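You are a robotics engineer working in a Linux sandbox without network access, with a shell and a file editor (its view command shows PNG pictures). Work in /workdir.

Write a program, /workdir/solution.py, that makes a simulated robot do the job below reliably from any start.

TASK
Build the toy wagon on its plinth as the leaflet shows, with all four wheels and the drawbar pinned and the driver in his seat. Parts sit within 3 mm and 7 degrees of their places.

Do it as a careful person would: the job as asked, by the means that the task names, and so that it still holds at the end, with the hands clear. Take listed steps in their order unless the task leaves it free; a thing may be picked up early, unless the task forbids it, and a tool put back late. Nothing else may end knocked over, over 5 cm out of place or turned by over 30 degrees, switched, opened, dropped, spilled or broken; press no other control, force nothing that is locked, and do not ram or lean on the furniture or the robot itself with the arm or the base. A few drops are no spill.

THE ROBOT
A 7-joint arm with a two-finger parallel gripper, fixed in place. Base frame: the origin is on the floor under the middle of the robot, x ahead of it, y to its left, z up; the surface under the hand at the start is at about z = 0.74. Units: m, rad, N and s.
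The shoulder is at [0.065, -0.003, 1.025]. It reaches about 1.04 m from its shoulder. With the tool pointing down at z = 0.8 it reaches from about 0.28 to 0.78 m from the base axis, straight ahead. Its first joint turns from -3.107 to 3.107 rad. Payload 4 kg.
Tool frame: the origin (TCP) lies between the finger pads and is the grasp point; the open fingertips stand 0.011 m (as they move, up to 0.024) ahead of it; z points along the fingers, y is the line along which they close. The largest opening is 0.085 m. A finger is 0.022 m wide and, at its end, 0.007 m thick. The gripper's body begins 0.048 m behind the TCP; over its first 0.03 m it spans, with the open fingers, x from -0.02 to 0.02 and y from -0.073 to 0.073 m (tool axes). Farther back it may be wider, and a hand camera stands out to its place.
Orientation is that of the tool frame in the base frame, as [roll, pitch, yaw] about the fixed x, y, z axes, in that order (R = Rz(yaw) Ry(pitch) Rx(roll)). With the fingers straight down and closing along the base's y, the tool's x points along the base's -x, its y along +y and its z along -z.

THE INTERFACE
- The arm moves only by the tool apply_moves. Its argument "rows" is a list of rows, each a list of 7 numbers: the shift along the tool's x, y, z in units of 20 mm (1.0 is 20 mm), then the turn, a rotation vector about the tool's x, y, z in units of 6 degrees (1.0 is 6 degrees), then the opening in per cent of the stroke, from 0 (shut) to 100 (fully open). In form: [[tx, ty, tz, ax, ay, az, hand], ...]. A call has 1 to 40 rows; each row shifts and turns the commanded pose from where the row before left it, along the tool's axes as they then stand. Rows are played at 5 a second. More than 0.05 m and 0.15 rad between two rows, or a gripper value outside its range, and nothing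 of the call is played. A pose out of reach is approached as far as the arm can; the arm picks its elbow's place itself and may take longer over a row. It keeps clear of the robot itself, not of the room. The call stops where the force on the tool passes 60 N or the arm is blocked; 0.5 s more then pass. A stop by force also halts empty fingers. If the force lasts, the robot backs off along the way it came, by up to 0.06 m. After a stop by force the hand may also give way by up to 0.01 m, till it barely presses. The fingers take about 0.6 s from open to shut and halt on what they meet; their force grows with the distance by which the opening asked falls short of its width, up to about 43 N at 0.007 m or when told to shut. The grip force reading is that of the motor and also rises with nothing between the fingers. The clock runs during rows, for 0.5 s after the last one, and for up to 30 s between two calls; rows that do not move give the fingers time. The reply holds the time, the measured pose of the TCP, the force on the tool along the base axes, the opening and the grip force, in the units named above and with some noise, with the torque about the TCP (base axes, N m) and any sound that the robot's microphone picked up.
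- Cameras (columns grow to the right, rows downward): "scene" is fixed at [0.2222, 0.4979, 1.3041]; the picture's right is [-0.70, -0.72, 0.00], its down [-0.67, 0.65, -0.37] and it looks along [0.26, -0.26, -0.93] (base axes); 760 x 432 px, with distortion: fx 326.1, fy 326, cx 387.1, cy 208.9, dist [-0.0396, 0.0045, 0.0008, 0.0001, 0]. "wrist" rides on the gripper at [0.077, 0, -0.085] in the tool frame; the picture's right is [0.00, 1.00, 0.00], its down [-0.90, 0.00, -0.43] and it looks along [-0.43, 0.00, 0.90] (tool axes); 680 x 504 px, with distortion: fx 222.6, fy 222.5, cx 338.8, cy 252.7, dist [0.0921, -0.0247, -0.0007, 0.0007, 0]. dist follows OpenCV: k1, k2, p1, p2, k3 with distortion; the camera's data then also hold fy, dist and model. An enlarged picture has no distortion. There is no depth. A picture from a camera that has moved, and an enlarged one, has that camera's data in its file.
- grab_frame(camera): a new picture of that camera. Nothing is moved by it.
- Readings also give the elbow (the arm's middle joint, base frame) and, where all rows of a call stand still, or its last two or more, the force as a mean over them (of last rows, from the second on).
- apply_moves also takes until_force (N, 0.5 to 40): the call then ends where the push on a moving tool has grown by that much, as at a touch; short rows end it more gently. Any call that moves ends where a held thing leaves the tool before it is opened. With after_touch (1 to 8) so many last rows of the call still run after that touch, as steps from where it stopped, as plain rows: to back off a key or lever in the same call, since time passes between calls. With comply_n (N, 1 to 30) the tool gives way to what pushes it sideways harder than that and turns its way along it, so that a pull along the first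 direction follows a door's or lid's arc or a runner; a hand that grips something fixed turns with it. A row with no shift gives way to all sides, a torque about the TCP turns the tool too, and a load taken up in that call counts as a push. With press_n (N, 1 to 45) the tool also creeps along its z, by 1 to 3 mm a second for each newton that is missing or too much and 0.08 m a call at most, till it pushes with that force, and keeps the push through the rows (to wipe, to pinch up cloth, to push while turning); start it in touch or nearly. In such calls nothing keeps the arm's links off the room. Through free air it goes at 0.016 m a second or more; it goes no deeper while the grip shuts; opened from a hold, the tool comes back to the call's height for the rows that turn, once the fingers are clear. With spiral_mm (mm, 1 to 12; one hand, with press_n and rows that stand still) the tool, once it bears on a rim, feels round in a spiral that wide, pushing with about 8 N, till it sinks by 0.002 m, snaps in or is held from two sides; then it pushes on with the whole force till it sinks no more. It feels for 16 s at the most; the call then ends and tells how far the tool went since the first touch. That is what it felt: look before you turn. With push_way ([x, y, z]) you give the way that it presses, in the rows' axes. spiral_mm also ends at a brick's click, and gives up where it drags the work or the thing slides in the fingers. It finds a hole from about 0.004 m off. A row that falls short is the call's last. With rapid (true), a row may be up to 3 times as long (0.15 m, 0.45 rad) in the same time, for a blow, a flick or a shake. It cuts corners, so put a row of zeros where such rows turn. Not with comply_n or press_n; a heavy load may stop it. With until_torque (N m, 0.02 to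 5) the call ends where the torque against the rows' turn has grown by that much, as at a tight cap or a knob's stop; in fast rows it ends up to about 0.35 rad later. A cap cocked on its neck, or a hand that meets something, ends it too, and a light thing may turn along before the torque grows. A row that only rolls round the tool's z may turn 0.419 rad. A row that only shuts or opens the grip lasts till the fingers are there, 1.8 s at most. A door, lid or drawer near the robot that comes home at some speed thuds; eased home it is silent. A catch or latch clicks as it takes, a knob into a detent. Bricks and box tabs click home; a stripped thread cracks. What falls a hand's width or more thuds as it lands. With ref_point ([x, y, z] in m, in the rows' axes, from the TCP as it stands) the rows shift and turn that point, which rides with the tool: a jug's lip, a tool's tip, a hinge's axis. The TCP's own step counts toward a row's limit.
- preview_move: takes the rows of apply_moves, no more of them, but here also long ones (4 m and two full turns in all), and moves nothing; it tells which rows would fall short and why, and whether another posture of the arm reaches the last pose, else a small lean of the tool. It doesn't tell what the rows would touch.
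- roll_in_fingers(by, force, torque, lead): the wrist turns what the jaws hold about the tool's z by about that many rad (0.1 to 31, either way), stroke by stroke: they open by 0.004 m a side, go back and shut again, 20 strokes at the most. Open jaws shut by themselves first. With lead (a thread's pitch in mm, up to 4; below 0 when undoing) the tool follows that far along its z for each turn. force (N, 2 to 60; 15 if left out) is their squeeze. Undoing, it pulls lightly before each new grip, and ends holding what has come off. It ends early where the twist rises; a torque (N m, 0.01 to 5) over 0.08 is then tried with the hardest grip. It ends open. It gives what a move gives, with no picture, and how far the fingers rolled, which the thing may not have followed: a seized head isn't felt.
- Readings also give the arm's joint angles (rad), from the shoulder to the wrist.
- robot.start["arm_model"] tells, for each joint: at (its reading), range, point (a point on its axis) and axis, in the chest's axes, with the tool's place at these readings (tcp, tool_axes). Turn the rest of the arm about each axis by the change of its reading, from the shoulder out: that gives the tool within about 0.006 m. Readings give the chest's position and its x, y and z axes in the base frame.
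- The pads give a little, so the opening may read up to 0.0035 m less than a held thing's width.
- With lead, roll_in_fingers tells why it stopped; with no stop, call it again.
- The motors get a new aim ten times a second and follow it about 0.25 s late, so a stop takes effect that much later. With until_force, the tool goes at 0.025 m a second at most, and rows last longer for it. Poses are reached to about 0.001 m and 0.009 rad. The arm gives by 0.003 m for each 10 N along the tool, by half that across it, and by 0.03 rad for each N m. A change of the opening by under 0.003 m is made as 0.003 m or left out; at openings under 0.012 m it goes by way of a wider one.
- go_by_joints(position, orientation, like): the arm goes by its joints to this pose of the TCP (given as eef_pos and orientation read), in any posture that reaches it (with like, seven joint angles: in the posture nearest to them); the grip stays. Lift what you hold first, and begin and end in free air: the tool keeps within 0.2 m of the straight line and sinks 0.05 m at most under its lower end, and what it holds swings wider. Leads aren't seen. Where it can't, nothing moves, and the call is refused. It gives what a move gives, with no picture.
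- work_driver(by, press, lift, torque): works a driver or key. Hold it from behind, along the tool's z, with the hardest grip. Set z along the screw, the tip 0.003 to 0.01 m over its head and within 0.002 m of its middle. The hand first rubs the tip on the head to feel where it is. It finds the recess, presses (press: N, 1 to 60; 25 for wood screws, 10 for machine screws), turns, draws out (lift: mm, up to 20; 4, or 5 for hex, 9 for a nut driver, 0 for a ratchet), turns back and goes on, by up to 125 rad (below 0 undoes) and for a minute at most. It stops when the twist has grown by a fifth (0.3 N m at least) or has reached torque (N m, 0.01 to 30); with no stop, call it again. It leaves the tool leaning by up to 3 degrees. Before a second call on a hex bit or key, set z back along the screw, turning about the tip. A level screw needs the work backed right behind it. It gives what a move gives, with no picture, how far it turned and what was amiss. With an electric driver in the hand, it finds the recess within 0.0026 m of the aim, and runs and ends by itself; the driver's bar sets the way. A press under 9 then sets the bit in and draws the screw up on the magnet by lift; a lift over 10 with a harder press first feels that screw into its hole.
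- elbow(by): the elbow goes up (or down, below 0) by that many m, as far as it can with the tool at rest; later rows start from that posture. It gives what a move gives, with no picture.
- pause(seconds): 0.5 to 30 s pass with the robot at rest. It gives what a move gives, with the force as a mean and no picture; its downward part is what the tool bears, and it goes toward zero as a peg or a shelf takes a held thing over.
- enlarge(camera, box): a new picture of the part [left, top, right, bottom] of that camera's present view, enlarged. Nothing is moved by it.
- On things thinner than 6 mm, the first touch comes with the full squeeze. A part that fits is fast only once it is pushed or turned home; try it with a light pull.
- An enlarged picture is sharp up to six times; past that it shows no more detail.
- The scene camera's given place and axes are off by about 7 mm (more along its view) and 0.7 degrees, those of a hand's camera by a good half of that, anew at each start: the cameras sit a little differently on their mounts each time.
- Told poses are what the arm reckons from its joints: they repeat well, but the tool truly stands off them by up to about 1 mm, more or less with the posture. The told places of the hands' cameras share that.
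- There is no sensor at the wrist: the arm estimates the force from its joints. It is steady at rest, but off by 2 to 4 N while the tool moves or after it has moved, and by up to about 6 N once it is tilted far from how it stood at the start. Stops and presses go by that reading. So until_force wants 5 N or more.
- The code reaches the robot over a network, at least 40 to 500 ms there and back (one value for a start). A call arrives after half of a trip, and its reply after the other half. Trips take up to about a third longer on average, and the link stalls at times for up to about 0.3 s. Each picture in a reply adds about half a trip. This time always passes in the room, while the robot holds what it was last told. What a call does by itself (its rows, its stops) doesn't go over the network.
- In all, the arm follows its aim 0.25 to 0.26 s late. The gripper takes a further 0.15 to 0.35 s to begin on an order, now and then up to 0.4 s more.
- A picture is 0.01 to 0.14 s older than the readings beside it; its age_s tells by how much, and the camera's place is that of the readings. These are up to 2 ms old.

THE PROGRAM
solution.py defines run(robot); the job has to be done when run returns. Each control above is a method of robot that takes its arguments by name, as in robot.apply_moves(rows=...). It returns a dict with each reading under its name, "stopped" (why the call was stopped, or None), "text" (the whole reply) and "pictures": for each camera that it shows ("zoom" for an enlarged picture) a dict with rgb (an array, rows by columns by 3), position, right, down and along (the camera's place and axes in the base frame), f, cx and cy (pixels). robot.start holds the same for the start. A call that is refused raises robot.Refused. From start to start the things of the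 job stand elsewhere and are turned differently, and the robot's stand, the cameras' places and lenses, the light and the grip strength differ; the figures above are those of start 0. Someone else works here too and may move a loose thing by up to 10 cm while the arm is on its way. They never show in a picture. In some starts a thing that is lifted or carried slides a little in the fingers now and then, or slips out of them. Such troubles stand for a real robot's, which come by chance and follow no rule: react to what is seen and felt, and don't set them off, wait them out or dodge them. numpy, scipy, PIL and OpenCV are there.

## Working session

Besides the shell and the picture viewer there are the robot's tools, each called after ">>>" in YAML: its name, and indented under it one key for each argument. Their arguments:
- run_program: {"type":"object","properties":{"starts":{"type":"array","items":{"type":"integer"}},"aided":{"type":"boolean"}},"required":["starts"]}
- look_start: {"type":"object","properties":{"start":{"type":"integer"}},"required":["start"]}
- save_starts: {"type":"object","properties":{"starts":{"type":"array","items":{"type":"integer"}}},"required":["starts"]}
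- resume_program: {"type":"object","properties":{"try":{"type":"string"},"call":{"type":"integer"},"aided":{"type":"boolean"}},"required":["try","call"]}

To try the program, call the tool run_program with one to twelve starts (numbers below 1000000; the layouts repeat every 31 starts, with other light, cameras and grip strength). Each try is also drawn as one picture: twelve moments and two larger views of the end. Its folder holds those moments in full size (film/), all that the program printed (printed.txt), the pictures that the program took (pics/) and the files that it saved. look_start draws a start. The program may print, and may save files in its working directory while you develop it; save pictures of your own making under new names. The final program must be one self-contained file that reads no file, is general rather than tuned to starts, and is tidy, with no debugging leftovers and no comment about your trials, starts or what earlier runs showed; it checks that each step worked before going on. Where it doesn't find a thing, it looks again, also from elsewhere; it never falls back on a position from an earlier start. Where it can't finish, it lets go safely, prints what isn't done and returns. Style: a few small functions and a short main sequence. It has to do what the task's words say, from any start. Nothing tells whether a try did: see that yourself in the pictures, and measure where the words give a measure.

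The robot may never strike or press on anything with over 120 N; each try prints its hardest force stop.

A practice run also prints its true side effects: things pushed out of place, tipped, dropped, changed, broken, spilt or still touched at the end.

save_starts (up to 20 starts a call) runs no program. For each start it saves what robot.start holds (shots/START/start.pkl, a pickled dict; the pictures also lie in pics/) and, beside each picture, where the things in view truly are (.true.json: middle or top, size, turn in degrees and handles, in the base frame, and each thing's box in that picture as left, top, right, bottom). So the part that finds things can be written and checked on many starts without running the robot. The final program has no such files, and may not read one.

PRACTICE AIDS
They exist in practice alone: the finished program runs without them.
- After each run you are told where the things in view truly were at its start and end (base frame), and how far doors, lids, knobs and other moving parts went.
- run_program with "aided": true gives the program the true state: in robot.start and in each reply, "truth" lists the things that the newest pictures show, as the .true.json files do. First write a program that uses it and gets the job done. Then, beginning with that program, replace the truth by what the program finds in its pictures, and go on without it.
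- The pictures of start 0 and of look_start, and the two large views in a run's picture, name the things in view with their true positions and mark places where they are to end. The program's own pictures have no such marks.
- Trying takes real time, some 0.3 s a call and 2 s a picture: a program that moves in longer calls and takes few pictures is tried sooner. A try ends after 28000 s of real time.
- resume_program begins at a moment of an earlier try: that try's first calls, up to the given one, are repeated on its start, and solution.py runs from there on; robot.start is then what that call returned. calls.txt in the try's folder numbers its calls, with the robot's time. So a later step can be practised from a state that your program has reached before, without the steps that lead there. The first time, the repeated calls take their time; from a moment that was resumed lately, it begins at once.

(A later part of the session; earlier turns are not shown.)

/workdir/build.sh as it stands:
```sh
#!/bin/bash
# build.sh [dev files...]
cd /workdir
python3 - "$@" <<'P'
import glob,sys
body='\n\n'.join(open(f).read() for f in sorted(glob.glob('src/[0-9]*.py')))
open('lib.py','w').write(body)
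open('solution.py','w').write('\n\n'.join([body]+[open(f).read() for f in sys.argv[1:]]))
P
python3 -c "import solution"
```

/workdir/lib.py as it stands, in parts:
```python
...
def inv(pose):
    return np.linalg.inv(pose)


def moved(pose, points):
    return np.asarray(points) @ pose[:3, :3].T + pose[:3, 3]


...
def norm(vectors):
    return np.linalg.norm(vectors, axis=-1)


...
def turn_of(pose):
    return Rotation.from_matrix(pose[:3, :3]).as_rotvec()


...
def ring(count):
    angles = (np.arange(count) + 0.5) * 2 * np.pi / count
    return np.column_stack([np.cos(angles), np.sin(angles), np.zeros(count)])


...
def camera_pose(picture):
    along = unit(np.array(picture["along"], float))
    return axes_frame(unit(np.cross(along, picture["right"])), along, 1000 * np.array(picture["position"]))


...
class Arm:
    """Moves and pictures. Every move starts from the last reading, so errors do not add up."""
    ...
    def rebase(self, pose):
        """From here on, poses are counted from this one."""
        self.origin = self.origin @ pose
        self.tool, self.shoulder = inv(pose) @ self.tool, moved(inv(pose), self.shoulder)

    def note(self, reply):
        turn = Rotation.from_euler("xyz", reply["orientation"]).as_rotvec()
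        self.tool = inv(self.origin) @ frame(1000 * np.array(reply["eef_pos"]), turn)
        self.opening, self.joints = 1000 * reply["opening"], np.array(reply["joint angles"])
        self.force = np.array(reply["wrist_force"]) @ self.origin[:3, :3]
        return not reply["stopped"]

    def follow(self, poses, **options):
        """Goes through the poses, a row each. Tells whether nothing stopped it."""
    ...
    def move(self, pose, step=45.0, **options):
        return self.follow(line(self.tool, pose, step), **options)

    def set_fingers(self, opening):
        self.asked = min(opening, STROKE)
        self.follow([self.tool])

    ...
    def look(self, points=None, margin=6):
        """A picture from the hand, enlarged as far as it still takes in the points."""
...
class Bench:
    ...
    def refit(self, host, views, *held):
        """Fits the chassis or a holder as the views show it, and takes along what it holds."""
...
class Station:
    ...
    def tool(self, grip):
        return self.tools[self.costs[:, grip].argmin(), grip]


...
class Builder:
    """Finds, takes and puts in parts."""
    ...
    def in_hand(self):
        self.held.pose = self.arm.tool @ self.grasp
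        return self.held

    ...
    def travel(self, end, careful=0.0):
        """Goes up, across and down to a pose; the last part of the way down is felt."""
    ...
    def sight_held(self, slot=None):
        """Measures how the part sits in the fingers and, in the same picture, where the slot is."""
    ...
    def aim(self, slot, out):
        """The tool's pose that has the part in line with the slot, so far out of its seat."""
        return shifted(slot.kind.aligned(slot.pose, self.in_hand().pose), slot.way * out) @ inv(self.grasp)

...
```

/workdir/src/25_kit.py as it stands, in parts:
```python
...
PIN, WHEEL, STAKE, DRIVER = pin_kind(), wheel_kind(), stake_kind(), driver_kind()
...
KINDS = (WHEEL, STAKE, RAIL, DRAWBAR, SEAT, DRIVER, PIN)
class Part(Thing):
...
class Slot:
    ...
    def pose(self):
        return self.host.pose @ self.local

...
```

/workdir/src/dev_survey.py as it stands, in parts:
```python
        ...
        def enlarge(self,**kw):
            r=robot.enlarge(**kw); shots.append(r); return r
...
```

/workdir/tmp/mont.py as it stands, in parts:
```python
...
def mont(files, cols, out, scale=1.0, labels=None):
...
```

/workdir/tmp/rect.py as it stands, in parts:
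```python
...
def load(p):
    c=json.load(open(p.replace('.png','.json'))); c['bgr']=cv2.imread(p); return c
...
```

```bash
cd /workdir && sed -n '/STEP 4/,$p' runs/012_start0/log.txt | head -70; echo ------; sed -n '/STEP 4/,$p' runs/012_start28/log.txt | head -70
```

```text
  88 STEP 4 linchpin
  88   route 22.8 [([-3.0, -260.0, -56.0], 5, [62.0, 77.0, -47.0])]
  92    track linchpin [ -47.5 -292.6  -56. ] 0.99
  92    blob linchpin [ -16.3 -241.2  -56. ] [ 1.   -0.05  0.  ] 0.93
  92 STEP 4 linchpin
  92   route 23.4 [([-3.0, -260.0, -56.0], 5, [62.0, 77.0, -47.0])]
  94    track linchpin [ -47.9 -292.7  -55.9] 0.98
  94    track linchpin [ -16.8 -241.3  -55.9] 1.0
  98    shut 13.9 of 14.0 [-0.3  0.1  0.1] [-1.6  0.5  1.5]
 102    in hand [-1.1  0.2  2.3] [ 0.1  2.7 -0.4] 0.84 1
 102    host [-0.5  0.2  0.1] -0.42 0.91
 104    in hand [-0.5 -0.   0.7] [ 0.2  0.4 -0.2] 0.86 1
 104    host [-0.5  0.5  0.3] -0.39 0.99
 107       stopped: stopped in row 12: the force on the tool changed by as much as was asked; the commanded pose now lies on the r
 107    pushed [20.2  0.6  0.5] of 26.0 [-0.2  1.3  0.4]
 108    pushed [6.8 3.5 0.5] of 26.0 [-2.5  5.8 13.9]
 110    in hand [ 1.1  0.1 -1.2] [-0.6 -4.9  0.5] 0.81 1
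 110    host [ 3.   1.6 -1.7] -0.28 0.15
 112    in hand [-0.1  0.1  0.2] [ 0.  -3.1 -0.1] 0.91 1
 112    host [ 0.5  1.3 -0.9] 0.4 0.18
 114    in hand [1.5 0.  0.2] [ 0.2 -8.5 -0.2] 0.86 1
 114    host [ 1.4 -5.8  0.6] -0.28 0.38
 116    in hand [-0.7  0.   0.6] [ 0.7 -0.3 -0.4] 0.86 1
 116    host [-0.1 -3.5  1. ] 0.2 0.19
 119       stopped: stopped in row 10: the force on the tool changed by as much as was asked; the commanded pose now lies on the r
 119    pushed [20.3  1.9  0.2] of 26.0 [-0.6 -0.  -0.4]
 120       stopped: stopped in row 10: the force on the tool changed by as much as was asked; the commanded pose now lies on the r
 120    pushed [18.3  1.4  0.3] of 26.0 [-0.8  0.9 -0.5]
 122    in hand [-0.5  0.   1. ] [ 0.8 -6.7 -0.3] 0.82 1
 122    host [-3.5 -3.7  1.6] 0.29 0.2
 124    in hand [0.3 0.1 0.1] [-0.2 -2.3 -0. ] 0.82 1
 124    host [ 0.7 -3.9  1.9] 0.02 0.14
 127       stopped: stopped in row 11: the force on the tool changed by as much as was asked; the commanded pose now lies on the r
 127    pushed [19.2  1.9  0.4] of 26.0 [-1.9  0.4 -1.5]
 128       stopped: stopped in row 10: the force on the tool changed by as much as was asked; the commanded pose now lies on the r
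 128    pushed [18.8  0.8  0.4] of 26.0 [-3.2  1.8  4. ]
 130    in hand [ 0.  -0.2 -0.2] [-0.  -1.6  0.2] 0.85 1
 130    host [ 2.  -4.7  2.1] -0.16 0.23
 133       stopped: stopped in row 12: the force on the tool changed by as much as was asked; the commanded pose now lies on the r
 133    pushed [19.5  0.8  0.2] of 26.0 [-1.4  0.7  0.4]
 134       stopped: stopped in row 11: the force on the tool changed by as much as was asked; the commanded pose now lies on the r
 134    pushed [17.8  1.   0.5] of 26.0 [-2.1 -0.1  1.9]
 135 Setback: the linchpin does not go in
 138       stopped: stopped in row 6: the force on the tool changed by as much as was asked; the commanded pose now lies on the ro
 149    host [ 0.6  0.4 -0.6] -0.0 0.83
 149    examine wheel [ -49. -195.  -33.] [0. 0. 0.] 0.0
 149    host [ 0.4  0.7 -0.6] -0.01 0.86
 149    examine wheel [-50. 196. -33.] [0. 0. 0.] 0.0
 149    host [ 0.   0.5 -0.5] 0.01 0.89
 149    examine wheel [  40. -195.  -32.] [0. 0. 0.] 0.0
 149    host [ 0.1  0.6 -0.5] -0.04 0.88
 149    examine wheel [ 40. 196. -33.] [0. 0. 0.] 0.0
 149    host [ 1.4  0.2 -0. ] 0.03 0.73
 149    examine stake [-39. 300. -59.] [-1.5  0.5  0.1] 0.81
 149    host [ 1.4  0.2 -0. ] 0.03 0.73
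 149    examine stake [-39. 345. -59.] [-1.1  0.5  0.3] 0.8
 149    host [ 1.4  0.2 -0. ] 0.03 0.73
 149    examine stake [  6. 300. -59.] [-2.2  0.5  0.1] 0.78
 149    host [ 1.4  0.2 -0. ] 0.03 0.73
 149    examine stake [  6. 345. -59.] [-1.   0.6  0.5] 0.8
 149    host [-0.7  0.4 -0.2] 0.35 0.88
 149    examine linchpin [-131.  265.  -60.] [0. 0. 0.] 0.0
 149    host [-0.7  0.4 -0.2] 0.35 0.88
 149    examine linchpin [-131.  305.  -60.] [0. 0. 0.] 0.0
 149    host [-0.7  0.4 -0.2] 0.35 0.88
 149    examine linchpin [-131.  345.  -60.] [0. 0. 0.] 0.0
 149    host [-0.2  1.  -0.1] 0.27 0.29
 149    examine linchpin [-131. -305.  -60.] [6.4 0.8 2.7] 0.5
 149    host [-0.2  1.  -0.1] 0.27 0.33
 149    examine linchpin [-131. -265.  -60.] [-0.2  1.9  0.8] 0.19
------
  93 STEP 4 linchpin
  93   route 14.8 [([7.0, 444.0, -75.0], 31, [62.0, 77.0, -48.0])]
  95    track linchpin [  7.3 443.9 -52. ] 0.98
  99    shut 13.9 of 14.0 [-0.  -0.8 -0.4] [-0.1  0.6 -0.9]
 103    in hand [-0.5  0.3 -0.3] [-1.3  3.6  0.3] 0.78 1
 103    host [-0.6  0.1  0.7] 0.03 0.92
 105    in hand [ 1.6 -0.2 -1.2] [ 0.5 -4.4 -0. ] 0.88 1
 105    host [-0.1  0.   0.2] 0.32 0.91
 107    in hand [-0.9 -0.2  0.1] [-0.  -0.3 -0.1] 0.79 1
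 107    host [-0.3  0.3  1.1] 0.16 0.91
 110       stopped: stopped in row 9: the force on the tool changed by as much as was asked; the commanded pose now lies on the ro
 110    pushed [23.   0.8  0.2] of 26.0 [ 0.5 -0.1  1.9]
 112    in hand [-0.4 -0.1  0.1] [ 0.9  0.7 -0.1] 0.93 1
 112    host [ 0.  -1.7  2.9] 0.22 0.67
 114    in hand [ 0.  -0.5  0.2] [ 0.1  1.3 -0.5] 0.84 1
 114    host [ 0.4 -2.6  0.9] -0.13 0.55
 116    in hand [-0.1 -0.2  0.3] [ 0.1 -0.1 -0.2] 0.86 1
 116    host [ 0.6 -1.9  2.2] -0.42 0.61
 119       stopped: stopped in row 9: the force on the tool changed by as much as was asked; the commanded pose now lies on the ro
 119    pushed [22.1  0.8  0.5] of 26.0 [-2.8  2.6 -0.2]
 121    in hand [-0.3 -0.1 -0.1] [-0.2 -2.9  0.1] 0.84 1
 121    host [ 0.5 -1.9  2.7] -0.29 0.63
 124       stopped: stopped in row 10: the force on the tool changed by as much as was asked; the commanded pose now lies on the r
 124    pushed [22.3  1.1  0.3] of 26.0 [-2.5  1.4 -0.2]
 126    in hand [-0.7 -0.3  0.3] [-0.8  0.3 -0.4] 0.83 1
 126    host [ 0.3 -1.9  0.5] -0.46 0.61
 129       stopped: stopped in row 8: the force on the tool changed by as much as was asked; the commanded pose now lies on the ro
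 129    pushed [24.1  0.   0.2] of 26.0 [-2.   1.6  0.3]
 130 Setback: the linchpin does not go in
 131       stopped: stopped in row 10: the held thing left the tool; the commanded pose is now the measured one
 131 Setback: the linchpin has slipped out of the fingers
 139    host [ 0.9  0.3 -0.6] 0.03 0.88
 139    examine wheel [ -49. -195.  -33.] [0. 0. 0.] 0.0
 139    host [ 0.4  0.6 -0.4] -0.01 0.81
 139    examine wheel [-50. 196. -32.] [0. 0. 0.] 0.0
 139    host [ 0.4  0.3 -0.5] 0.04 0.84
 139    examine wheel [  40. -195.  -32.] [0. 0. 0.] 0.0
 139    host [ 0.2  0.6 -0.3] 0.03 0.79
 139    examine wheel [ 40. 196. -32.] [0. 0. 0.] 0.0
 139    host [1.3 0.2 0.3] 0.01 0.71
 139    examine stake [-39. 300. -59.] [-1.3  0.4  0.2] 0.8
 139    host [1.3 0.2 0.3] 0.01 0.71
 139    examine stake [-39. 345. -59.] [-1.   0.5  0.5] 0.82
 139    host [1.3 0.2 0.3] 0.01 0.71
 139    examine stake [  6. 300. -59.] [-1.6  0.3  0.3] 0.84
 139    host [1.3 0.2 0.3] 0.01 0.71
 139    examine stake [  6. 345. -59.] [-1.2  0.3  0.4] 0.82
 139    host [-0.7  0.5 -0.3] 0.34 0.89
 139    examine linchpin [-130.  265.  -60.] [0. 0. 0.] 0.0
 139    host [-0.7  0.5 -0.3] 0.34 0.89
 139    examine linchpin [-131.  305.  -60.] [0. 0. 0.] 0.0
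 139    host [-0.7  0.5 -0.3] 0.34 0.89
 139    examine linchpin [-131.  345.  -60.] [0. 0. 0.] 0.0
 139    host [0.3 0.5 0.1] 0.23 0.87
 139    examine linchpin [-130. -304.  -60.] [0. 0. 0.] 0.0
 139    host [0.3 0.5 0.1] 0.23 0.87
 139    examine linchpin [-130. -264.  -60.] [0. 0. 0.] 0.0
 139    host [-0.7 -0.7  0.5] -0.06 0.72
 139    examine seat [-161. -153.  -52.] [0. 0. 0.] 0.0
 139    blob wheel [-65.   81.1  14.7] [ 0.29 -0.15  0.94] 0.03
 139    blob wheel [49.2 38.1 11.3] [0.28 0.17 0.95] 0.08
 139    blob wheel [-66.7  35.2  13.7] [0.16 0.01 0.99] 0.12
 139    blob drawbar [-176.1   14.3  -58. ] [-0.  0.  1.] 0.76
 139    blob seat [-198.7 -193.7  -42.1] [ 0. -0.  1.] 0.9
 139    blob side rail [  33.5 -268.8  -57.6] [-0. -0.  1.] 0.96
 139    blob side rail [-193.1 -354.2  -58.6] [-0.   -0.3   0.96] 0.66
 139    blob driver [-155.9  -74.6  -36.5] [0. 0. 1.] 0.58
 139    blob linchpin [-189.1  115.3  -56.1] [ 1.   -0.02  0.  ] 0.73
 139    blob linchpin [ 71.4 259.5 -56.1] [ 1.   -0.02  0.  ] 0.83
 139    blob linchpin [-15.6 120.6 -56.1] [1.   0.02 0.  ] 0.65
```

```bash
cd /workdir && sed -n 80,110p runs/012_start0/calls.txt | cut -c1-220; ls runs; ls runs/012_start0; cat src/dev_push.py
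```

```text
80 166.2 s apply_moves
81 166.3 s enlarge
82 167.4 s apply_moves
83 168.6 s apply_moves
84 175.0 s apply_moves
85 176.0 s apply_moves
86 177.5 s apply_moves
87 178.8 s apply_moves
88 178.9 s enlarge
89 182.3 s apply_moves
90 182.4 s enlarge
91 184.6 s apply_moves
92 184.7 s enlarge
93 189.6 s apply_moves
94 189.7 s enlarge
95 191.4 s apply_moves
96 194.0 s apply_moves
97 195.8 s apply_moves
98 197.0 s apply_moves
99 198.1 s apply_moves
100 204.5 s apply_moves
101 205.9 s apply_moves
102 206.0 s enlarge
103 206.9 s apply_moves
104 207.0 s enlarge
105 208.2 s apply_moves
106 209.4 s apply_moves
107 212.3 s apply_moves
108 215.7 s apply_moves
109 217.5 s apply_moves
110 217.6 s enlarge
002_start1
004_start0
005_start0
006_start20
007_start6
008_start20
009_start1
009_start5
010_start0
010_start1
010_start11
010_start14
010_start16
010_start23
010_start3
010_start4
011_start28
012_start0
012_start28
calls.txt
film
film.png
log.txt
pics
printed.txt
solution.py
states.pkl
def run(robot):
    arm = Arm(robot)
    measure_wagon(arm)
    def where():
        v=arm.look(CHASSIS.corners,15)
        p,s=fit(Thing(CHASSIS,frame()),[v],(10,10,1,.1,.1,5),reach=10,pivot=frame()); print('chassis',p[:3,3].round(1),(turn_of(p)/DEG).round(1),round(s,2))
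    for at,d in (((60,-58,0),Y),((-118,0,0),X)):
        p=upright(np.pi/2*np.sign(arm.tool[1,0]) if d is Y else 0,np.array(at)+Z*70)
        arm.asked=0
        arm.follow(arm.swing(arm.tool,p)+[p])
        arm.move(shifted(p,Z*(-70+fingertip(0)-9)),20)
        ok=arm.move(shifted(arm.tool,d*15),1,until_force=10)
        print(ok,arm.tool[:3,3].round(1),arm.force.round(1))
        arm.move(shifted(arm.tool,-d*4))
        arm.move(p); arm.set_fingers(85); where()
```

```bash
cd /workdir && cat > src/dev_log.py <<'E'
import pickle, time, builtins, traceback
_run = run
RESUME = None      # (run folder, call)
EXPERIMENT = None  # function of the builder
MAX_CALLS, MAX_TIME, MAX_SETBACKS = 1100, 3300, 4
S = dict(n=0, b=None, last=None, truth=[], setbacks=0)
class Watchdog(BaseException): pass
def truth_of(word, near=None):
    o = inv(S['b'].arm.origin)
    T = [(t['name'][:12], moved(o, 1000 * np.array(t['centre'])).round(1), t.get('tilt')) for t in S['truth'] if word in t['name']]
    return T if near is None else min(T, key=lambda t: norm(t[1] - near), default=None)
def restore(robot, folder, call):
    d = pickle.load(open(f'/workdir/runs/{folder}/states.pkl', 'rb'))
    st = [s for s in d['states'] if s['n'] <= call][-1]
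    later = [s for s in d['states'] if s['n'] == call + 1]
    st = later[0] if later else st
    class Old: start = d['start']
    S['start'] = d['start']
    arm = Arm(Old); arm.robot = robot; arm.rebase(st['origin']); arm.mount_error = st['err']; arm.white = st['white']
    B = Builder(arm); b = B.bench
    b.parts = [Part(KINDS[k], p) for k, p in st['parts']]
    for f, p in zip(b.fixtures, st['fix']): f.pose = p
    if st['held']:
        k, B.grasp, B.width = st['held']; B.held = Part(KINDS[k], arm.tool @ B.grasp)
    arm.note(robot.pause(seconds=0.5)); arm.asked = 0 if st['held'] else arm.opening
    return B
def run(robot):
    log = open('log.txt', 'w'); states = []; t0 = time.time(); brief = []
    S['n'] = first = RESUME[1] if RESUME else 0; S['start'] = dict(robot.start)
    def pr(*a):
        line = ' '.join(str(x) for x in a)
        log.write(f"{S['n']:4d} {line}\n"); log.flush()
        if not line.startswith((' ', 'STEP')): brief.append(f"{S['n']}:{line}")
        S['setbacks'] += line.startswith('Setback')
        if S['setbacks'] > MAX_SETBACKS: S['setbacks'] = -99; raise Watchdog('setbacks')
    globals()['print'] = pr
    np.set_printoptions(suppress=True, precision=2, linewidth=200)
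    class Spy:
        def __getattr__(self, k):
            f = getattr(robot, k)
            if k in ('start', 'Refused'): return f
            def call(**kw):
                if S['n'] - first > MAX_CALLS or time.time() - t0 > MAX_TIME: raise Watchdog('calls or time')
                r = f(**kw); S['n'] += 1; S['last'] = r
                if r.get('truth'): S['truth'] = r['truth']
                if r.get('stopped'): pr('      stopped:', str(r['stopped'])[11:60])
                if S['b']:
                    b = S['b']; a = b.arm
                    states.append(dict(n=S['n'], call=k, origin=a.origin, mount=a.mount, err=a.mount_error, white=a.white, opening=a.opening, joints=a.joints,
                        parts=[(KINDS.index(p.kind), p.pose) for p in b.bench.parts], fix=[f.pose for f in b.bench.fixtures],
                        held=b.held and (KINDS.index(b.held.kind), b.grasp, b.width), truth=r.get('truth'),
                        pos=np.array(r['pictures']['zoom']['position']) if k == 'enlarge' else None))
                return r
            return call
    init = Builder.__init__
    def spy_init(self, *a):
        init(self, *a); S['b'] = self
    Builder.__init__ = spy_init
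    try:
        if RESUME: (EXPERIMENT or build)(restore(Spy(), *RESUME))
        else: _run(Spy())
    except Watchdog as w:
        pr('WATCHDOG', w)
    except Exception:
        pr('CRASH', traceback.format_exc()[-700:])
    pickle.dump(dict(states=states, start=S['start']), open('states.pkl', 'wb'))
    builtins.print(' | '.join(brief)[-1500:], f"| {S['n'] - first} calls {time.time()-t0:.0f}s cpu {time.process_time():.0f}s")
E
cat > src/dev_x.py <<'E'
RESUME = ('012_start28', 103)
def scene_zoom(B, p, half=63):
    c = S['start']['pictures']['scene']; l = moved(inv(camera_pose(c)) @ B.arm.origin, p)
    u = c['f'] * l[:2] / l[2] * (1 + c['dist'][0] * (l[0]**2 + l[1]**2) / l[2]**2) + (c['cx'], c['cy'])
    return B.arm.robot.enlarge(camera='scene', box=[int(u[0]-half), int(u[1]-half*.57), int(u[0]+half), int(u[1]+half*.57)])
def EXPERIMENT(B):
    arm, slot = B.arm, B.bench.places[4]
    def rep(tag):
        p = B.in_hand().pose
        print('  ', tag, 'tip', (p - slot.pose)[:3, 3].round(2), 'F', arm.force.round(1), truth_of('pin', p[:3, 3]), truth_of('chassis'))
    print('   nominal grasp', B.grasp.round(2).tolist())
    B.bench.refit(slot.host, [arm.look(np.vstack([B.in_hand().corners, slot.pose[:3, 3] + ring(8) * 42]))], B.in_hand())
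    for out in (33, 30, 27.5):
        arm.move(B.aim(slot, out)); rep(out)
    arm.look(slot.pose[:3, 3] + 26 * Z + ring(8) * 5); rep('pic'); scene_zoom(B, slot.pose[:3, 3])
    for out in (26, 24.5, 23, 21.5, 20):
        p = B.aim(slot, out); arm.follow([p, p, p]); rep(out)
    arm.look(slot.pose[:3, 3] + 26 * Z + ring(8) * 5); rep('pic'); scene_zoom(B, slot.pose[:3, 3])
    arm.set_fingers(18); rep('open')
    arm.look(slot.pose[:3, 3] + 26 * Z + ring(8) * 5); rep('pic'); scene_zoom(B, slot.pose[:3, 3])
E
./build.sh src/dev_log.py src/dev_x.py
```

```text
(no output)
```

>>> resume_program:
  try: "012_start28"
  call: 103
  aided: true

```text
start 28: the program ran to its end; ended at 216 s after 17 calls; force stops 0; side effects: none; picture: runs/013_start28/film.png
truly, at the start (base frame, m): wooden linchpin middle [0.316, 0.502, 0.759], turned -105.0 degrees; wooden linchpin middle [0.719, 0.206, 0.759], turned -160.0 degrees; wooden linchpin middle [0.662, 0.157, 0.759], turned -128.0 degrees; wagon wheel middle [0.237, 0.526, 0.783], turned 46.0 degrees; wagon wheel middle [0.299, 0.59, 0.783], turned 46.0 degrees; wagon wheel middle [0.517, 0.255, 0.783], turned 46.0 degrees; wagon wheel middle [0.58, 0.319, 0.783], turned 46.0 degrees; turned stake middle [0.137, 0.638, 0.789], turned -44.0 degrees; turned stake middle [0.169, 0.607, 0.789], turned -44.0 degrees; turned stake middle [0.2, 0.639, 0.789], turned -44.0 degrees; side rail middle [0.629, 0.264, 0.757], turned 168.0 degrees; side rail middle [0.533, 0.043, 0.757], turned 48.0 degrees; drawbar middle [0.28, 0.31, 0.757], turned 158.0 degrees; wagon seat middle [0.414, 0.149, 0.773], turned 169.0 degrees; toy driver middle [0.358, 0.263, 0.778], turned 96.0 degrees; wagon chassis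 middle [0.412, 0.427, 0.795], turned -44.0 degrees
truly, at the end (base frame, m): wooden linchpin middle [0.276, 0.658, 0.759], turned -13.0 degrees; wooden linchpin middle [0.316, 0.499, 0.759], turned -105.0 degrees; wooden linchpin middle [0.399, 0.525, 0.813], turned -84.0 degrees; wooden linchpin middle [0.716, 0.205, 0.759], turned -160.0 degrees; wooden linchpin middle [0.66, 0.155, 0.759], turned -128.0 degrees; wagon wheel middle [0.326, 0.424, 0.787], turned 46.0 degrees; wagon wheel middle [0.411, 0.514, 0.787], turned 46.0 degrees; wagon wheel middle [0.413, 0.341, 0.787], turned -134.0 degrees; wagon wheel middle [0.499, 0.43, 0.787], turned -134.0 degrees; turned stake middle [0.137, 0.638, 0.789], turned -44.0 degrees; turned stake middle [0.168, 0.67, 0.789], turned -44.0 degrees; turned stake middle [0.169, 0.607, 0.789], turned -44.0 degrees; turned stake middle [0.2, 0.639, 0.789], turned -44.0 degrees; side rail middle [0.629, 0.264, 0.757], turned 168.0 degrees; side rail middle [0.533, 0.043, 0.757], turned 48.0 degrees; drawbar middle [0.28, 0.31, 0.757], turned 158.0 degrees
 | 17 calls 25s cpu 1s
```

```bash
cd /workdir && cat runs/013_start28/log.txt | sed 's/array//g'; ls runs/013_start28/pics | grep zoom.png; cat tmp/mont.py
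```

```text
 104    nominal grasp [[0.71, 0.69, 0.14, -1.37], [0.7, -0.72, 0.0, 0.0], [0.1, 0.1, -0.99, 59.35], [0.0, 0.0, 0.0, 1.0]]
 105    host [-0.3 -0.   0.9] 0.09 0.89
 106    33 tip [-0.65 -0.33 32.99] F [ 0.8  2.  -0.8] ('wooden linch', ([60.5, 77.8,  9.1]), 1) []
 107    30 tip [ 0.49  0.04 30.76] F [ 0.7  0.7 -0.2] ('wooden linch', ([61.9, 77.8,  7.1]), 1) []
 108    27.5 tip [ 0.13  0.12 27.13] F [ 0.4  1.8 -0.1] ('wooden linch', ([61.2, 77.1,  3.1]), 1) []
 109    pic tip [ 0.37  0.15 27.08] F [ 0.4  1.8 -0.1] ('wooden linch', ([60.5, 77.8,  3.1]), 1) []
 111    26 tip [-0.58  0.21 26.08] F [0.7 1.3 0.2] ('wooden linch', ([60.5, 77.8,  2.1]), 1) []
 112    24.5 tip [ 0.07 -0.09 24.63] F [-0.   1.3  0. ] ('wooden linch', ([61.2, 77.1,  1.1]), 1) []
 113    23 tip [ 0.18 -0.09 23.03] F [1.2 0.5 2.3] ('wooden linch', ([61.2, 77.1, -0.9]), 1) []
 114    21.5 tip [ 0.1  -0.27 22.89] F [0.7 1.3 3.2] ('wooden linch', ([61.2, 77.1, -0.9]), 1) []
 115    20 tip [ 0.5   0.31 21.86] F [0.4 0.1 3.2] ('wooden linch', ([61.2, 78.5, -1.9]), 1) []
 116    pic tip [ 0.58  0.25 21.43] F [0.4 0.1 3.2] ('wooden linch', ([61.2, 78.5, -1.9]), 1) []
 118    open tip [ 0.22  0.32 22.06] F [-0.1  0.9  0.1] ('wooden linch', ([60.5, 77.8, -1.9]), 0) []
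 119    pic tip [ 0.35  0.18 21.67] F [-0.1  0.9  0.1] ('wooden linch', ([60.5, 77.8, -1.9]), 0) []
127_zoom.png
129_zoom.png
133_zoom.png
134_zoom.png
141_zoom.png
142_zoom.png
144_zoom.png
145_zoom.png
import cv2, numpy as np, sys
def mont(files, cols, out, scale=1.0, labels=None):
    ims=[cv2.imread(f) if isinstance(f,str) else f for f in files]
    ims=[cv2.resize(i,None,fx=scale,fy=scale,interpolation=cv2.INTER_AREA if scale<1 else cv2.INTER_CUBIC) for i in ims]
    h=max(i.shape[0] for i in ims); w=max(i.shape[1] for i in ims)
    rows=(len(ims)+cols-1)//cols
    M=np.zeros((rows*h,cols*w,3),np.uint8)
    for k,i in enumerate(ims):
        r,c=divmod(k,cols)
        M[r*h:r*h+i.shape[0],c*w:c*w+i.shape[1]]=i
        if labels: cv2.putText(M,str(labels[k]),(c*w+3,r*h+16),0,0.55,(0,255,255),2)
    cv2.imwrite(out,M)
```

```bash
cd /workdir && python3 -c "
import sys; sys.path.insert(0,'tmp')
from mont import mont
d='runs/013_start28/pics/'
mont([d+f'{n}_zoom.png' for n in (133,134,141,142,144,145)],2,'tmp/a.png',0.8)"
```

```text
(no output)
```

View /workdir/tmp/a.png

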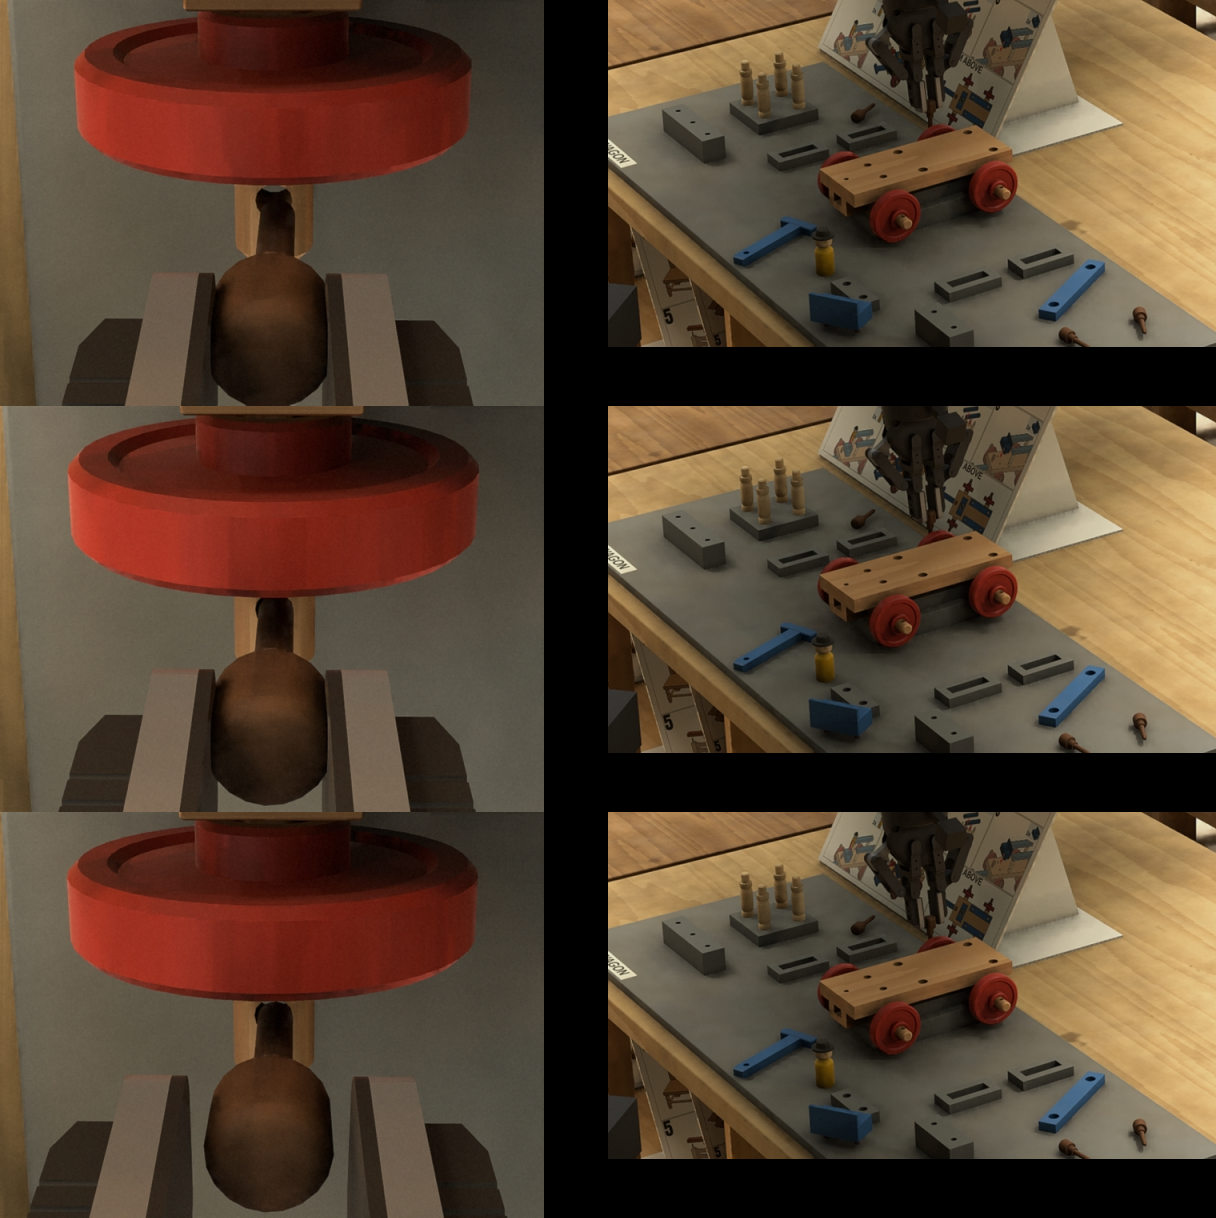

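```bash
cd /workdir && python3 -c "
import sys,cv2,numpy as np; sys.path.insert(0,'tmp')
from mont import mont
d='runs/013_start28/pics/'
g=lambda i:np.clip(255*(i/255.*1.5)**0.7,0,255).astype(np.uint8)
A=[g(cv2.imread(d+f'{n}_zoom.png')[200:360,240:440]) for n in (133,141,144)]
B=[g(cv2.imread(d+f'{n}_zoom.png')[150:310,320:520]) for n in (134,142,145)]
mont(A+B,3,'tmp/a.png',2.2)"
```

```text
(no output)
```

View /workdir/tmp/a.png

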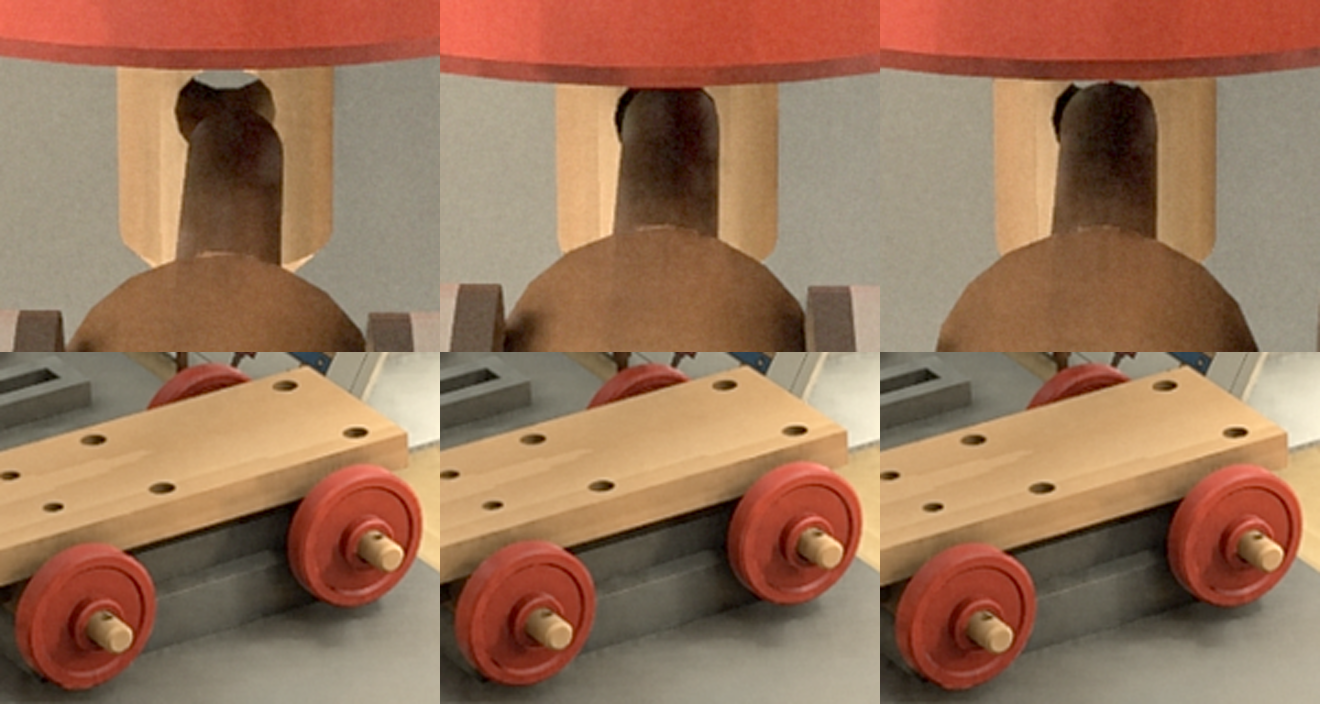

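```bash
cd /workdir
cat > src/dev_x.py <<'E'
RESUME = ('012_start28', 103)
def EXPERIMENT(B):
    arm, slot = B.arm, B.bench.places[4]
    t0 = arm.tool.copy(); cmd = np.zeros(3)
    def step(d, n=1, still=0):
        nonlocal cmd
        d = np.array(d, float); cmd = cmd + d
        arm.note(arm.robot.apply_moves(rows=[[*(d @ t0[:3, :3] / 20 / n), 0, 0, 0, 0]] * n + [[0] * 7] * still))
        print('  ', cmd, 'err', (arm.tool - t0)[:3, 3] - cmd, 'mrad', (1000 * turn_of(arm.tool @ inv(t0))).round(1), 'F', arm.force.round(1))
    for _ in range(3): step((0, 0, 0))
    step((0, 0, 20))
    for _ in range(5): step((0, 0, -1.5))
    for d in (X, Y):
        for s in (1, 1, 1, 1, -1, -1, -1, -1): step(d * s * 0.25)
    print('  combined')
    for d in (X, Y):
        for s in (1, 1, -1, -1): step(d * s * 0.3 - Z)
    print(S['last']['text'])
E
./build.sh src/dev_log.py src/dev_x.py
```

```text
(no output)
```

>>> resume_program:
  try: "012_start28"
  call: 103

```text
start 28: the program ran to its end; ended at 232 s after 34 calls; force stops 0; side effects: wagon pin3 is still touched; picture: runs/014_start28/film.png
truly, at the start (base frame, m): wooden linchpin middle [0.316, 0.502, 0.759], turned -105.0 degrees; wooden linchpin middle [0.719, 0.206, 0.759], turned -160.0 degrees; wooden linchpin middle [0.662, 0.157, 0.759], turned -128.0 degrees; wagon wheel middle [0.237, 0.526, 0.783], turned 46.0 degrees; wagon wheel middle [0.299, 0.59, 0.783], turned 46.0 degrees; wagon wheel middle [0.517, 0.255, 0.783], turned 46.0 degrees; wagon wheel middle [0.58, 0.319, 0.783], turned 46.0 degrees; turned stake middle [0.137, 0.638, 0.789], turned -44.0 degrees; turned stake middle [0.169, 0.607, 0.789], turned -44.0 degrees; turned stake middle [0.2, 0.639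, 0.789], turned -44.0 degrees; side rail middle [0.629, 0.264, 0.757], turned 168.0 degrees; side rail middle [0.533, 0.043, 0.757], turned 48.0 degrees; drawbar middle [0.28, 0.31, 0.757], turned 158.0 degrees; wagon seat middle [0.414, 0.149, 0.773], turned 169.0 degrees; toy driver middle [0.358, 0.263, 0.778], turned 96.0 degrees; wagon chassis middle [0.412, 0.427, 0.795], turned -44.0 degrees
truly, at the end (base frame, m): wooden linchpin middle [0.276, 0.659, 0.759], turned -13.0 degrees; wooden linchpin middle [0.316, 0.499, 0.759], turned -105.0 degrees; wooden linchpin middle [0.4, 0.525, 0.826], turned -84.0 degrees; wagon wheel middle [0.326, 0.424, 0.787], turned 46.0 degrees; wagon wheel middle [0.411, 0.514, 0.787], turned 46.0 degrees; wagon wheel middle [0.413, 0.341, 0.787], turned -134.0 degrees; wagon wheel middle [0.499, 0.43, 0.787], turned -134.0 degrees; turned stake middle [0.137, 0.638, 0.789], turned -44.0 degrees; turned stake middle [0.168, 0.67, 0.789], turned -44.0 degrees; turned stake middle [0.169, 0.607, 0.789], turned -44.0 degrees; turned stake middle [0.2, 0.639, 0.789], turned -44.0 degrees; side rail middle [0.629, 0.264, 0.757], turned 168.0 degrees; side rail middle [0.533, 0.043, 0.757], turned 48.0 degrees; drawbar middle [0.28, 0.31, 0.757], turned 158.0 degrees; wagon seat middle [0.414, 0.149, 0.773], turned 169.0 degrees; toy driver middle [0.358, 0.263, 0.778], turned 96.0 degrees
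137:clock: 231.6
eef_pos: [0.3954, 0.5306, 0.8618]
orientation: [3.138, -0.143, -0.772]
wrist_force: [-0.9, 0.9, -0.8]
ft_torque: [-0.08, -0.05, 0.08]
opening: 0.0139
gripper_force: 44.3
joint angles: [1.127, 0.948, 0.134, 0.955, 0.03, 1.281, -1.826]
elbow: [0.2121, 0.3071, 1.2691]
joints allow a turn about the tool's z of: [1.571, -5.236]
chest position: [0.0001, -0.0001, 1.0248]
chest axes: [[1.0, 0.0, 0.0], [0.0, 1.0, 0.0], [0.0, 0.0, 1.0]] | 34 calls 28s cpu 1s
```

```bash
cd /workdir && head -36 runs/014_start28/log.txt
```

```text
 105    [0. 0. 0.] err [ 0.   0.  -0.1] mrad [0. 0. 0.] F [-0.1  0.1  0.4]
 106    [0. 0. 0.] err [ 0.   0.  -0.1] mrad [0. 0. 0.] F [-0.1  0.2  0.5]
 107    [0. 0. 0.] err [ 0.   0.  -0.1] mrad [0. 0. 0.] F [-0.1  0.1  0.4]
 108    [ 0.  0. 20.] err [-0.35  0.08 -0.8 ] mrad [-7.   6.1 -0.9] F [ 0.1  1.1 -1.4]
 109    [ 0.   0.  18.5] err [0.08 0.35 0.4 ] mrad [-7.   4.2 -0.6] F [-0.3  1.4 -0.6]
 110    [ 0.  0. 17.] err [ 0.22  0.35 -0.9 ] mrad [-7.   4.2 -0.6] F [ 0.   0.6 -1.5]
 111    [ 0.   0.  15.5] err [0.29 0.42 0.1 ] mrad [-7.   4.2 -0.6] F [-0.3  0.5 -1.3]
 112    [ 0.  0. 14.] err [0.29 0.42 0.1 ] mrad [-7.   4.2 -0.6] F [ 0.2  0.7 -0.8]
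 113    [ 0.   0.  12.5] err [0.15 0.42 0.3 ] mrad [-7.   4.2 -0.6] F [0.3 0.3 0.1]
 114    [ 0.25  0.   12.5 ] err [-0.1   0.42  0.  ] mrad [-7.   4.2 -0.6] F [ 0.4 -0.   0.1]
 115    [ 0.5  0.  12.5] err [-0.35  0.42  0.1 ] mrad [-7.   4.2 -0.6] F [0.5 0.1 0.2]
 116    [ 0.75  0.   12.5 ] err [-0.6   0.42  0.  ] mrad [-7.   4.2 -0.6] F [ 0.4 -0.   0.2]
 117    [ 1.   0.  12.5] err [-0.85  0.42  0.  ] mrad [-7.   4.2 -0.6] F [ 0.4 -0.   0.2]
 118    [ 0.75  0.   12.5 ] err [-0.6   0.42  0.  ] mrad [-7.   4.2 -0.6] F [ 0.4 -0.   0.1]
 119    [ 0.5  0.  12.5] err [-0.35  0.42  0.  ] mrad [-7.   4.2 -0.6] F [ 0.4 -0.   0.1]
 120    [ 0.25  0.   12.5 ] err [-0.1   0.42  0.  ] mrad [-7.   4.2 -0.6] F [ 0.4 -0.   0.1]
 121    [ 0.   0.  12.5] err [0.15 0.42 0.  ] mrad [-7.   4.2 -0.6] F [ 0.4 -0.   0.1]
 122    [ 0.    0.25 12.5 ] err [0.15 0.17 0.  ] mrad [-7.   4.2 -0.6] F [ 0.4 -0.   0.2]
 123    [ 0.   0.5 12.5] err [ 0.15 -0.08  0.  ] mrad [-7.   4.2 -0.6] F [ 0.4 -0.   0.1]
 124    [ 0.    0.75 12.5 ] err [ 0.15 -0.33  0.  ] mrad [-7.   4.2 -0.6] F [ 0.4 -0.   0.2]
 125    [ 0.   1.  12.5] err [ 0.15 -0.58  0.  ] mrad [-7.   4.2 -0.6] F [ 0.4 -0.   0.1]
 126    [ 0.    0.75 12.5 ] err [ 0.15 -0.33  0.  ] mrad [-7.   4.2 -0.6] F [ 0.4 -0.   0.2]
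 127    [ 0.   0.5 12.5] err [ 0.15 -0.08  0.  ] mrad [-7.   4.2 -0.6] F [0.4 0.1 0.1]
 128    [ 0.    0.25 12.5 ] err [0.15 0.17 0.  ] mrad [-7.   4.2 -0.6] F [ 0.4 -0.   0.1]
 129    [ 0.   0.  12.5] err [0.15 0.42 0.  ] mrad [-7.   4.2 -0.6] F [ 0.4 -0.   0.1]
 129   combined
 130    [ 0.3  0.  11.5] err [-0.22  0.64 -0.3 ] mrad [-7.   4.2 -0.6] F [0.7 0.6 0.5]
 131    [ 0.6  0.  10.5] err [-0.38  0.49 -0.5 ] mrad [-7.   4.2 -0.6] F [1.4 0.7 1. ]
 132    [0.3 0.  9.5] err [ 0.06  0.49 -0.2 ] mrad [-7.   4.2 -0.6] F [0.8 1.  0.3]
 133    [0.  0.  8.5] err [0.15 0.42 0.3 ] mrad [-7.   4.2 -0.6] F [1.2 0.9 0.6]
 134    [0.  0.3 7.5] err [0.15 0.26 0.3 ] mrad [-7.   4.2 -0.6] F [ 0.7  0.8 -0.5]
 135    [0.  0.6 6.5] err [0.15 0.1  0.1 ] mrad [-7.   4.2 -0.6] F [ 0.4  0.4 -0.1]
 136    [0.  0.3 5.5] err [-0.07  0.05  0.1 ] mrad [-7.   4.2 -0.6] F [0.9 0.1 0.1]
 137    [0.  0.  4.5] err [-0.64 -0.34 -0.7 ] mrad [-7.   4.2 -0.6] F [ 0.   1.3 -0.8]
 137 clock: 231.6
eef_pos: [0.3954, 0.5306, 0.8618]
```

```bash
cd /workdir
cat > src/dev_x.py <<'E'
RESUME = ('012_start28', 103)
def EXPERIMENT(B):
    arm = B.arm
    slot = [h for h in B.bench.holders if h.kind is PIN][0]
    B.travel(B.aim(slot, 45))
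    arm.look(B.in_hand().corners)
    B.sight_held(slot); arm.move(B.aim(slot, 33)); B.sight_held(slot); arm.move(B.aim(slot, 31))
    t0 = arm.tool.copy()
    def err(): return (B.in_hand().pose - slot.pose)[:3, 3]
    def shift(d, step=5, **kw):
        n = int(np.ceil(norm(d) / step)); arm.note(arm.robot.apply_moves(rows=[[*(d @ t0[:3, :3] / 20 / n), 0, 0, 0, 0]] * n, **kw))
    for off in (4, 2.2, 1.8, 1.4, 1.0, 0.6, 0, -0.6, -1, -1.4, -1.8, -2.2):
        shift(np.array((off + 3, 0, 34)) - err()); shift(np.array((off, 0, 31)) - err()); shift(np.array((off, 0, 28)) - err()); a = err()
        shift(-13 * Z, 0.5, until_force=5)
        print('  ', off, a, err(), arm.force.round(1))
        shift((30 - err()[2]) * Z)
    B.sight_held(slot)
E
./build.sh src/dev_log.py src/dev_x.py
```

```text
(no output)
```

>>> resume_program:
  try: "012_start28"
  call: 103

```text
start 28: the program ran to its end; ended at 310 s after 68 calls; force stops 0; side effects: wagon pin3 is still touched; picture: runs/015_start28/film.png
truly, at the start (base frame, m): wooden linchpin middle [0.316, 0.502, 0.759], turned -105.0 degrees; wooden linchpin middle [0.719, 0.206, 0.759], turned -160.0 degrees; wooden linchpin middle [0.662, 0.157, 0.759], turned -128.0 degrees; wagon wheel middle [0.237, 0.526, 0.783], turned 46.0 degrees; wagon wheel middle [0.299, 0.59, 0.783], turned 46.0 degrees; wagon wheel middle [0.517, 0.255, 0.783], turned 46.0 degrees; wagon wheel middle [0.58, 0.319, 0.783], turned 46.0 degrees; turned stake middle [0.137, 0.638, 0.789], turned -44.0 degrees; turned stake middle [0.169, 0.607, 0.789], turned -44.0 degrees; turned stake middle [0.2, 0.639, 0.789], turned -44.0 degrees; side rail middle [0.629, 0.264, 0.757], turned 168.0 degrees; side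 rail middle [0.533, 0.043, 0.757], turned 48.0 degrees; drawbar middle [0.28, 0.31, 0.757], turned 158.0 degrees; wagon seat middle [0.414, 0.149, 0.773], turned 169.0 degrees; toy driver middle [0.358, 0.263, 0.778], turned 96.0 degrees; wagon chassis middle [0.412, 0.427, 0.795], turned -44.0 degrees
truly, at the end (base frame, m): wooden linchpin middle [0.276, 0.658, 0.759], turned -13.0 degrees; wooden linchpin middle [0.315, 0.499, 0.759], turned -105.0 degrees; wooden linchpin middle [0.13, 0.517, 0.808], turned -82.0 degrees; wagon wheel middle [0.413, 0.341, 0.787], turned -134.0 degrees; wagon wheel middle [0.499, 0.43, 0.787], turned -134.0 degrees; turned stake middle [0.137, 0.638, 0.789], turned -44.0 degrees; turned stake middle [0.168, 0.67, 0.789], turned -44.0 degrees; turned stake middle [0.169, 0.607, 0.789], turned -44.0 degrees; turned stake middle [0.2, 0.639, 0.789], turned -44.0 degrees; side rail middle [0.629, 0.264, 0.757], turned 168.0 degrees; side rail middle [0.533, 0.043, 0.757], turned 48.0 degrees; drawbar middle [0.28, 0.31, 0.757], turned 158.0 degrees; wagon seat middle [0.414, 0.149, 0.773], turned 169.0 degrees; toy driver middle [0.358, 0.263, 0.778], turned 96.0 degrees; grey jig board middle [0.371, 0.384, 0.765], turned -44.0 degrees; wagon chassis middle [0.413, 0.427, 0.795], turned -44.0 degrees
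 | 68 calls 180s cpu 1s
```

```bash
cd /workdir && grep -v stopped runs/015_start28/log.txt
```

```text
 107    in hand [ 0.6  0.2 -1.3] [-1.  -0.4 -0. ] 0.91 1
 107    host [-0.4 -0.8  2.2] -0.15 0.9
 109    in hand [-0.1 -0.1  0. ] [ 0.1  0.  -0.1] 0.96 1
 109    host [-0.6 -0.5  1.6] -0.08 0.88
 114    4 [ 3.38  0.82 27.89] [ 3.58  0.8  25.88] [0.6 0.4 0.7]
 119    2.2 [ 1.51 -0.42 27.29] [ 1.44 -0.3  25.78] [0.6 0.8 0.9]
 124    1.8 [ 1.46  0.78 28.09] [ 1.39  0.91 25.58] [0.6 1.  1.6]
 129    1.4 [ 2.02  0.63 28.29] [ 2.02  0.63 25.69] [-0.3  1.6  0.4]
 134    1.0 [ 0.09 -0.83 26.99] [-0.33 -0.28 18.77] [ 0.   0.  -1.3]
 139    0.6 [ 0.9  -0.09 27.03] [-0.09  0.76 15.06] [-2.4  1.2  1.1]
 144    0 [-0.14  0.71 27.97] [ 0.    0.56 14.57] [-0.2  0.9  1.3]
 149    -0.6 [-0.56 -0.06 28.17] [-0.2   0.71 14.77] [-0.2  0.1 -0.1]
 154    -1 [-1.33 -0.25 28.28] [-0.99  0.72 14.57] [-0.1  1.1 -0.2]
 159    -1.4 [-1.25  0.58 27.97] [-0.96  0.58 14.57] [-0.3  1.5 -0.2]
 164    -1.8 [-1.18  1.01 28.57] [-1.34  0.8  15.27] [-0.1  0.1 -0.6]
 169    -2.2 [-2.54  0.55 28.28] [-1.36  0.74 15.28] [1.5 0.3 1.2]
 171    in hand [ 0.  -0.5 -0.1] [ 2.1  1.1 -0.1] 0.9 1
 171    host [-0.5 -0.6  1.8] -0.01 0.92
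```

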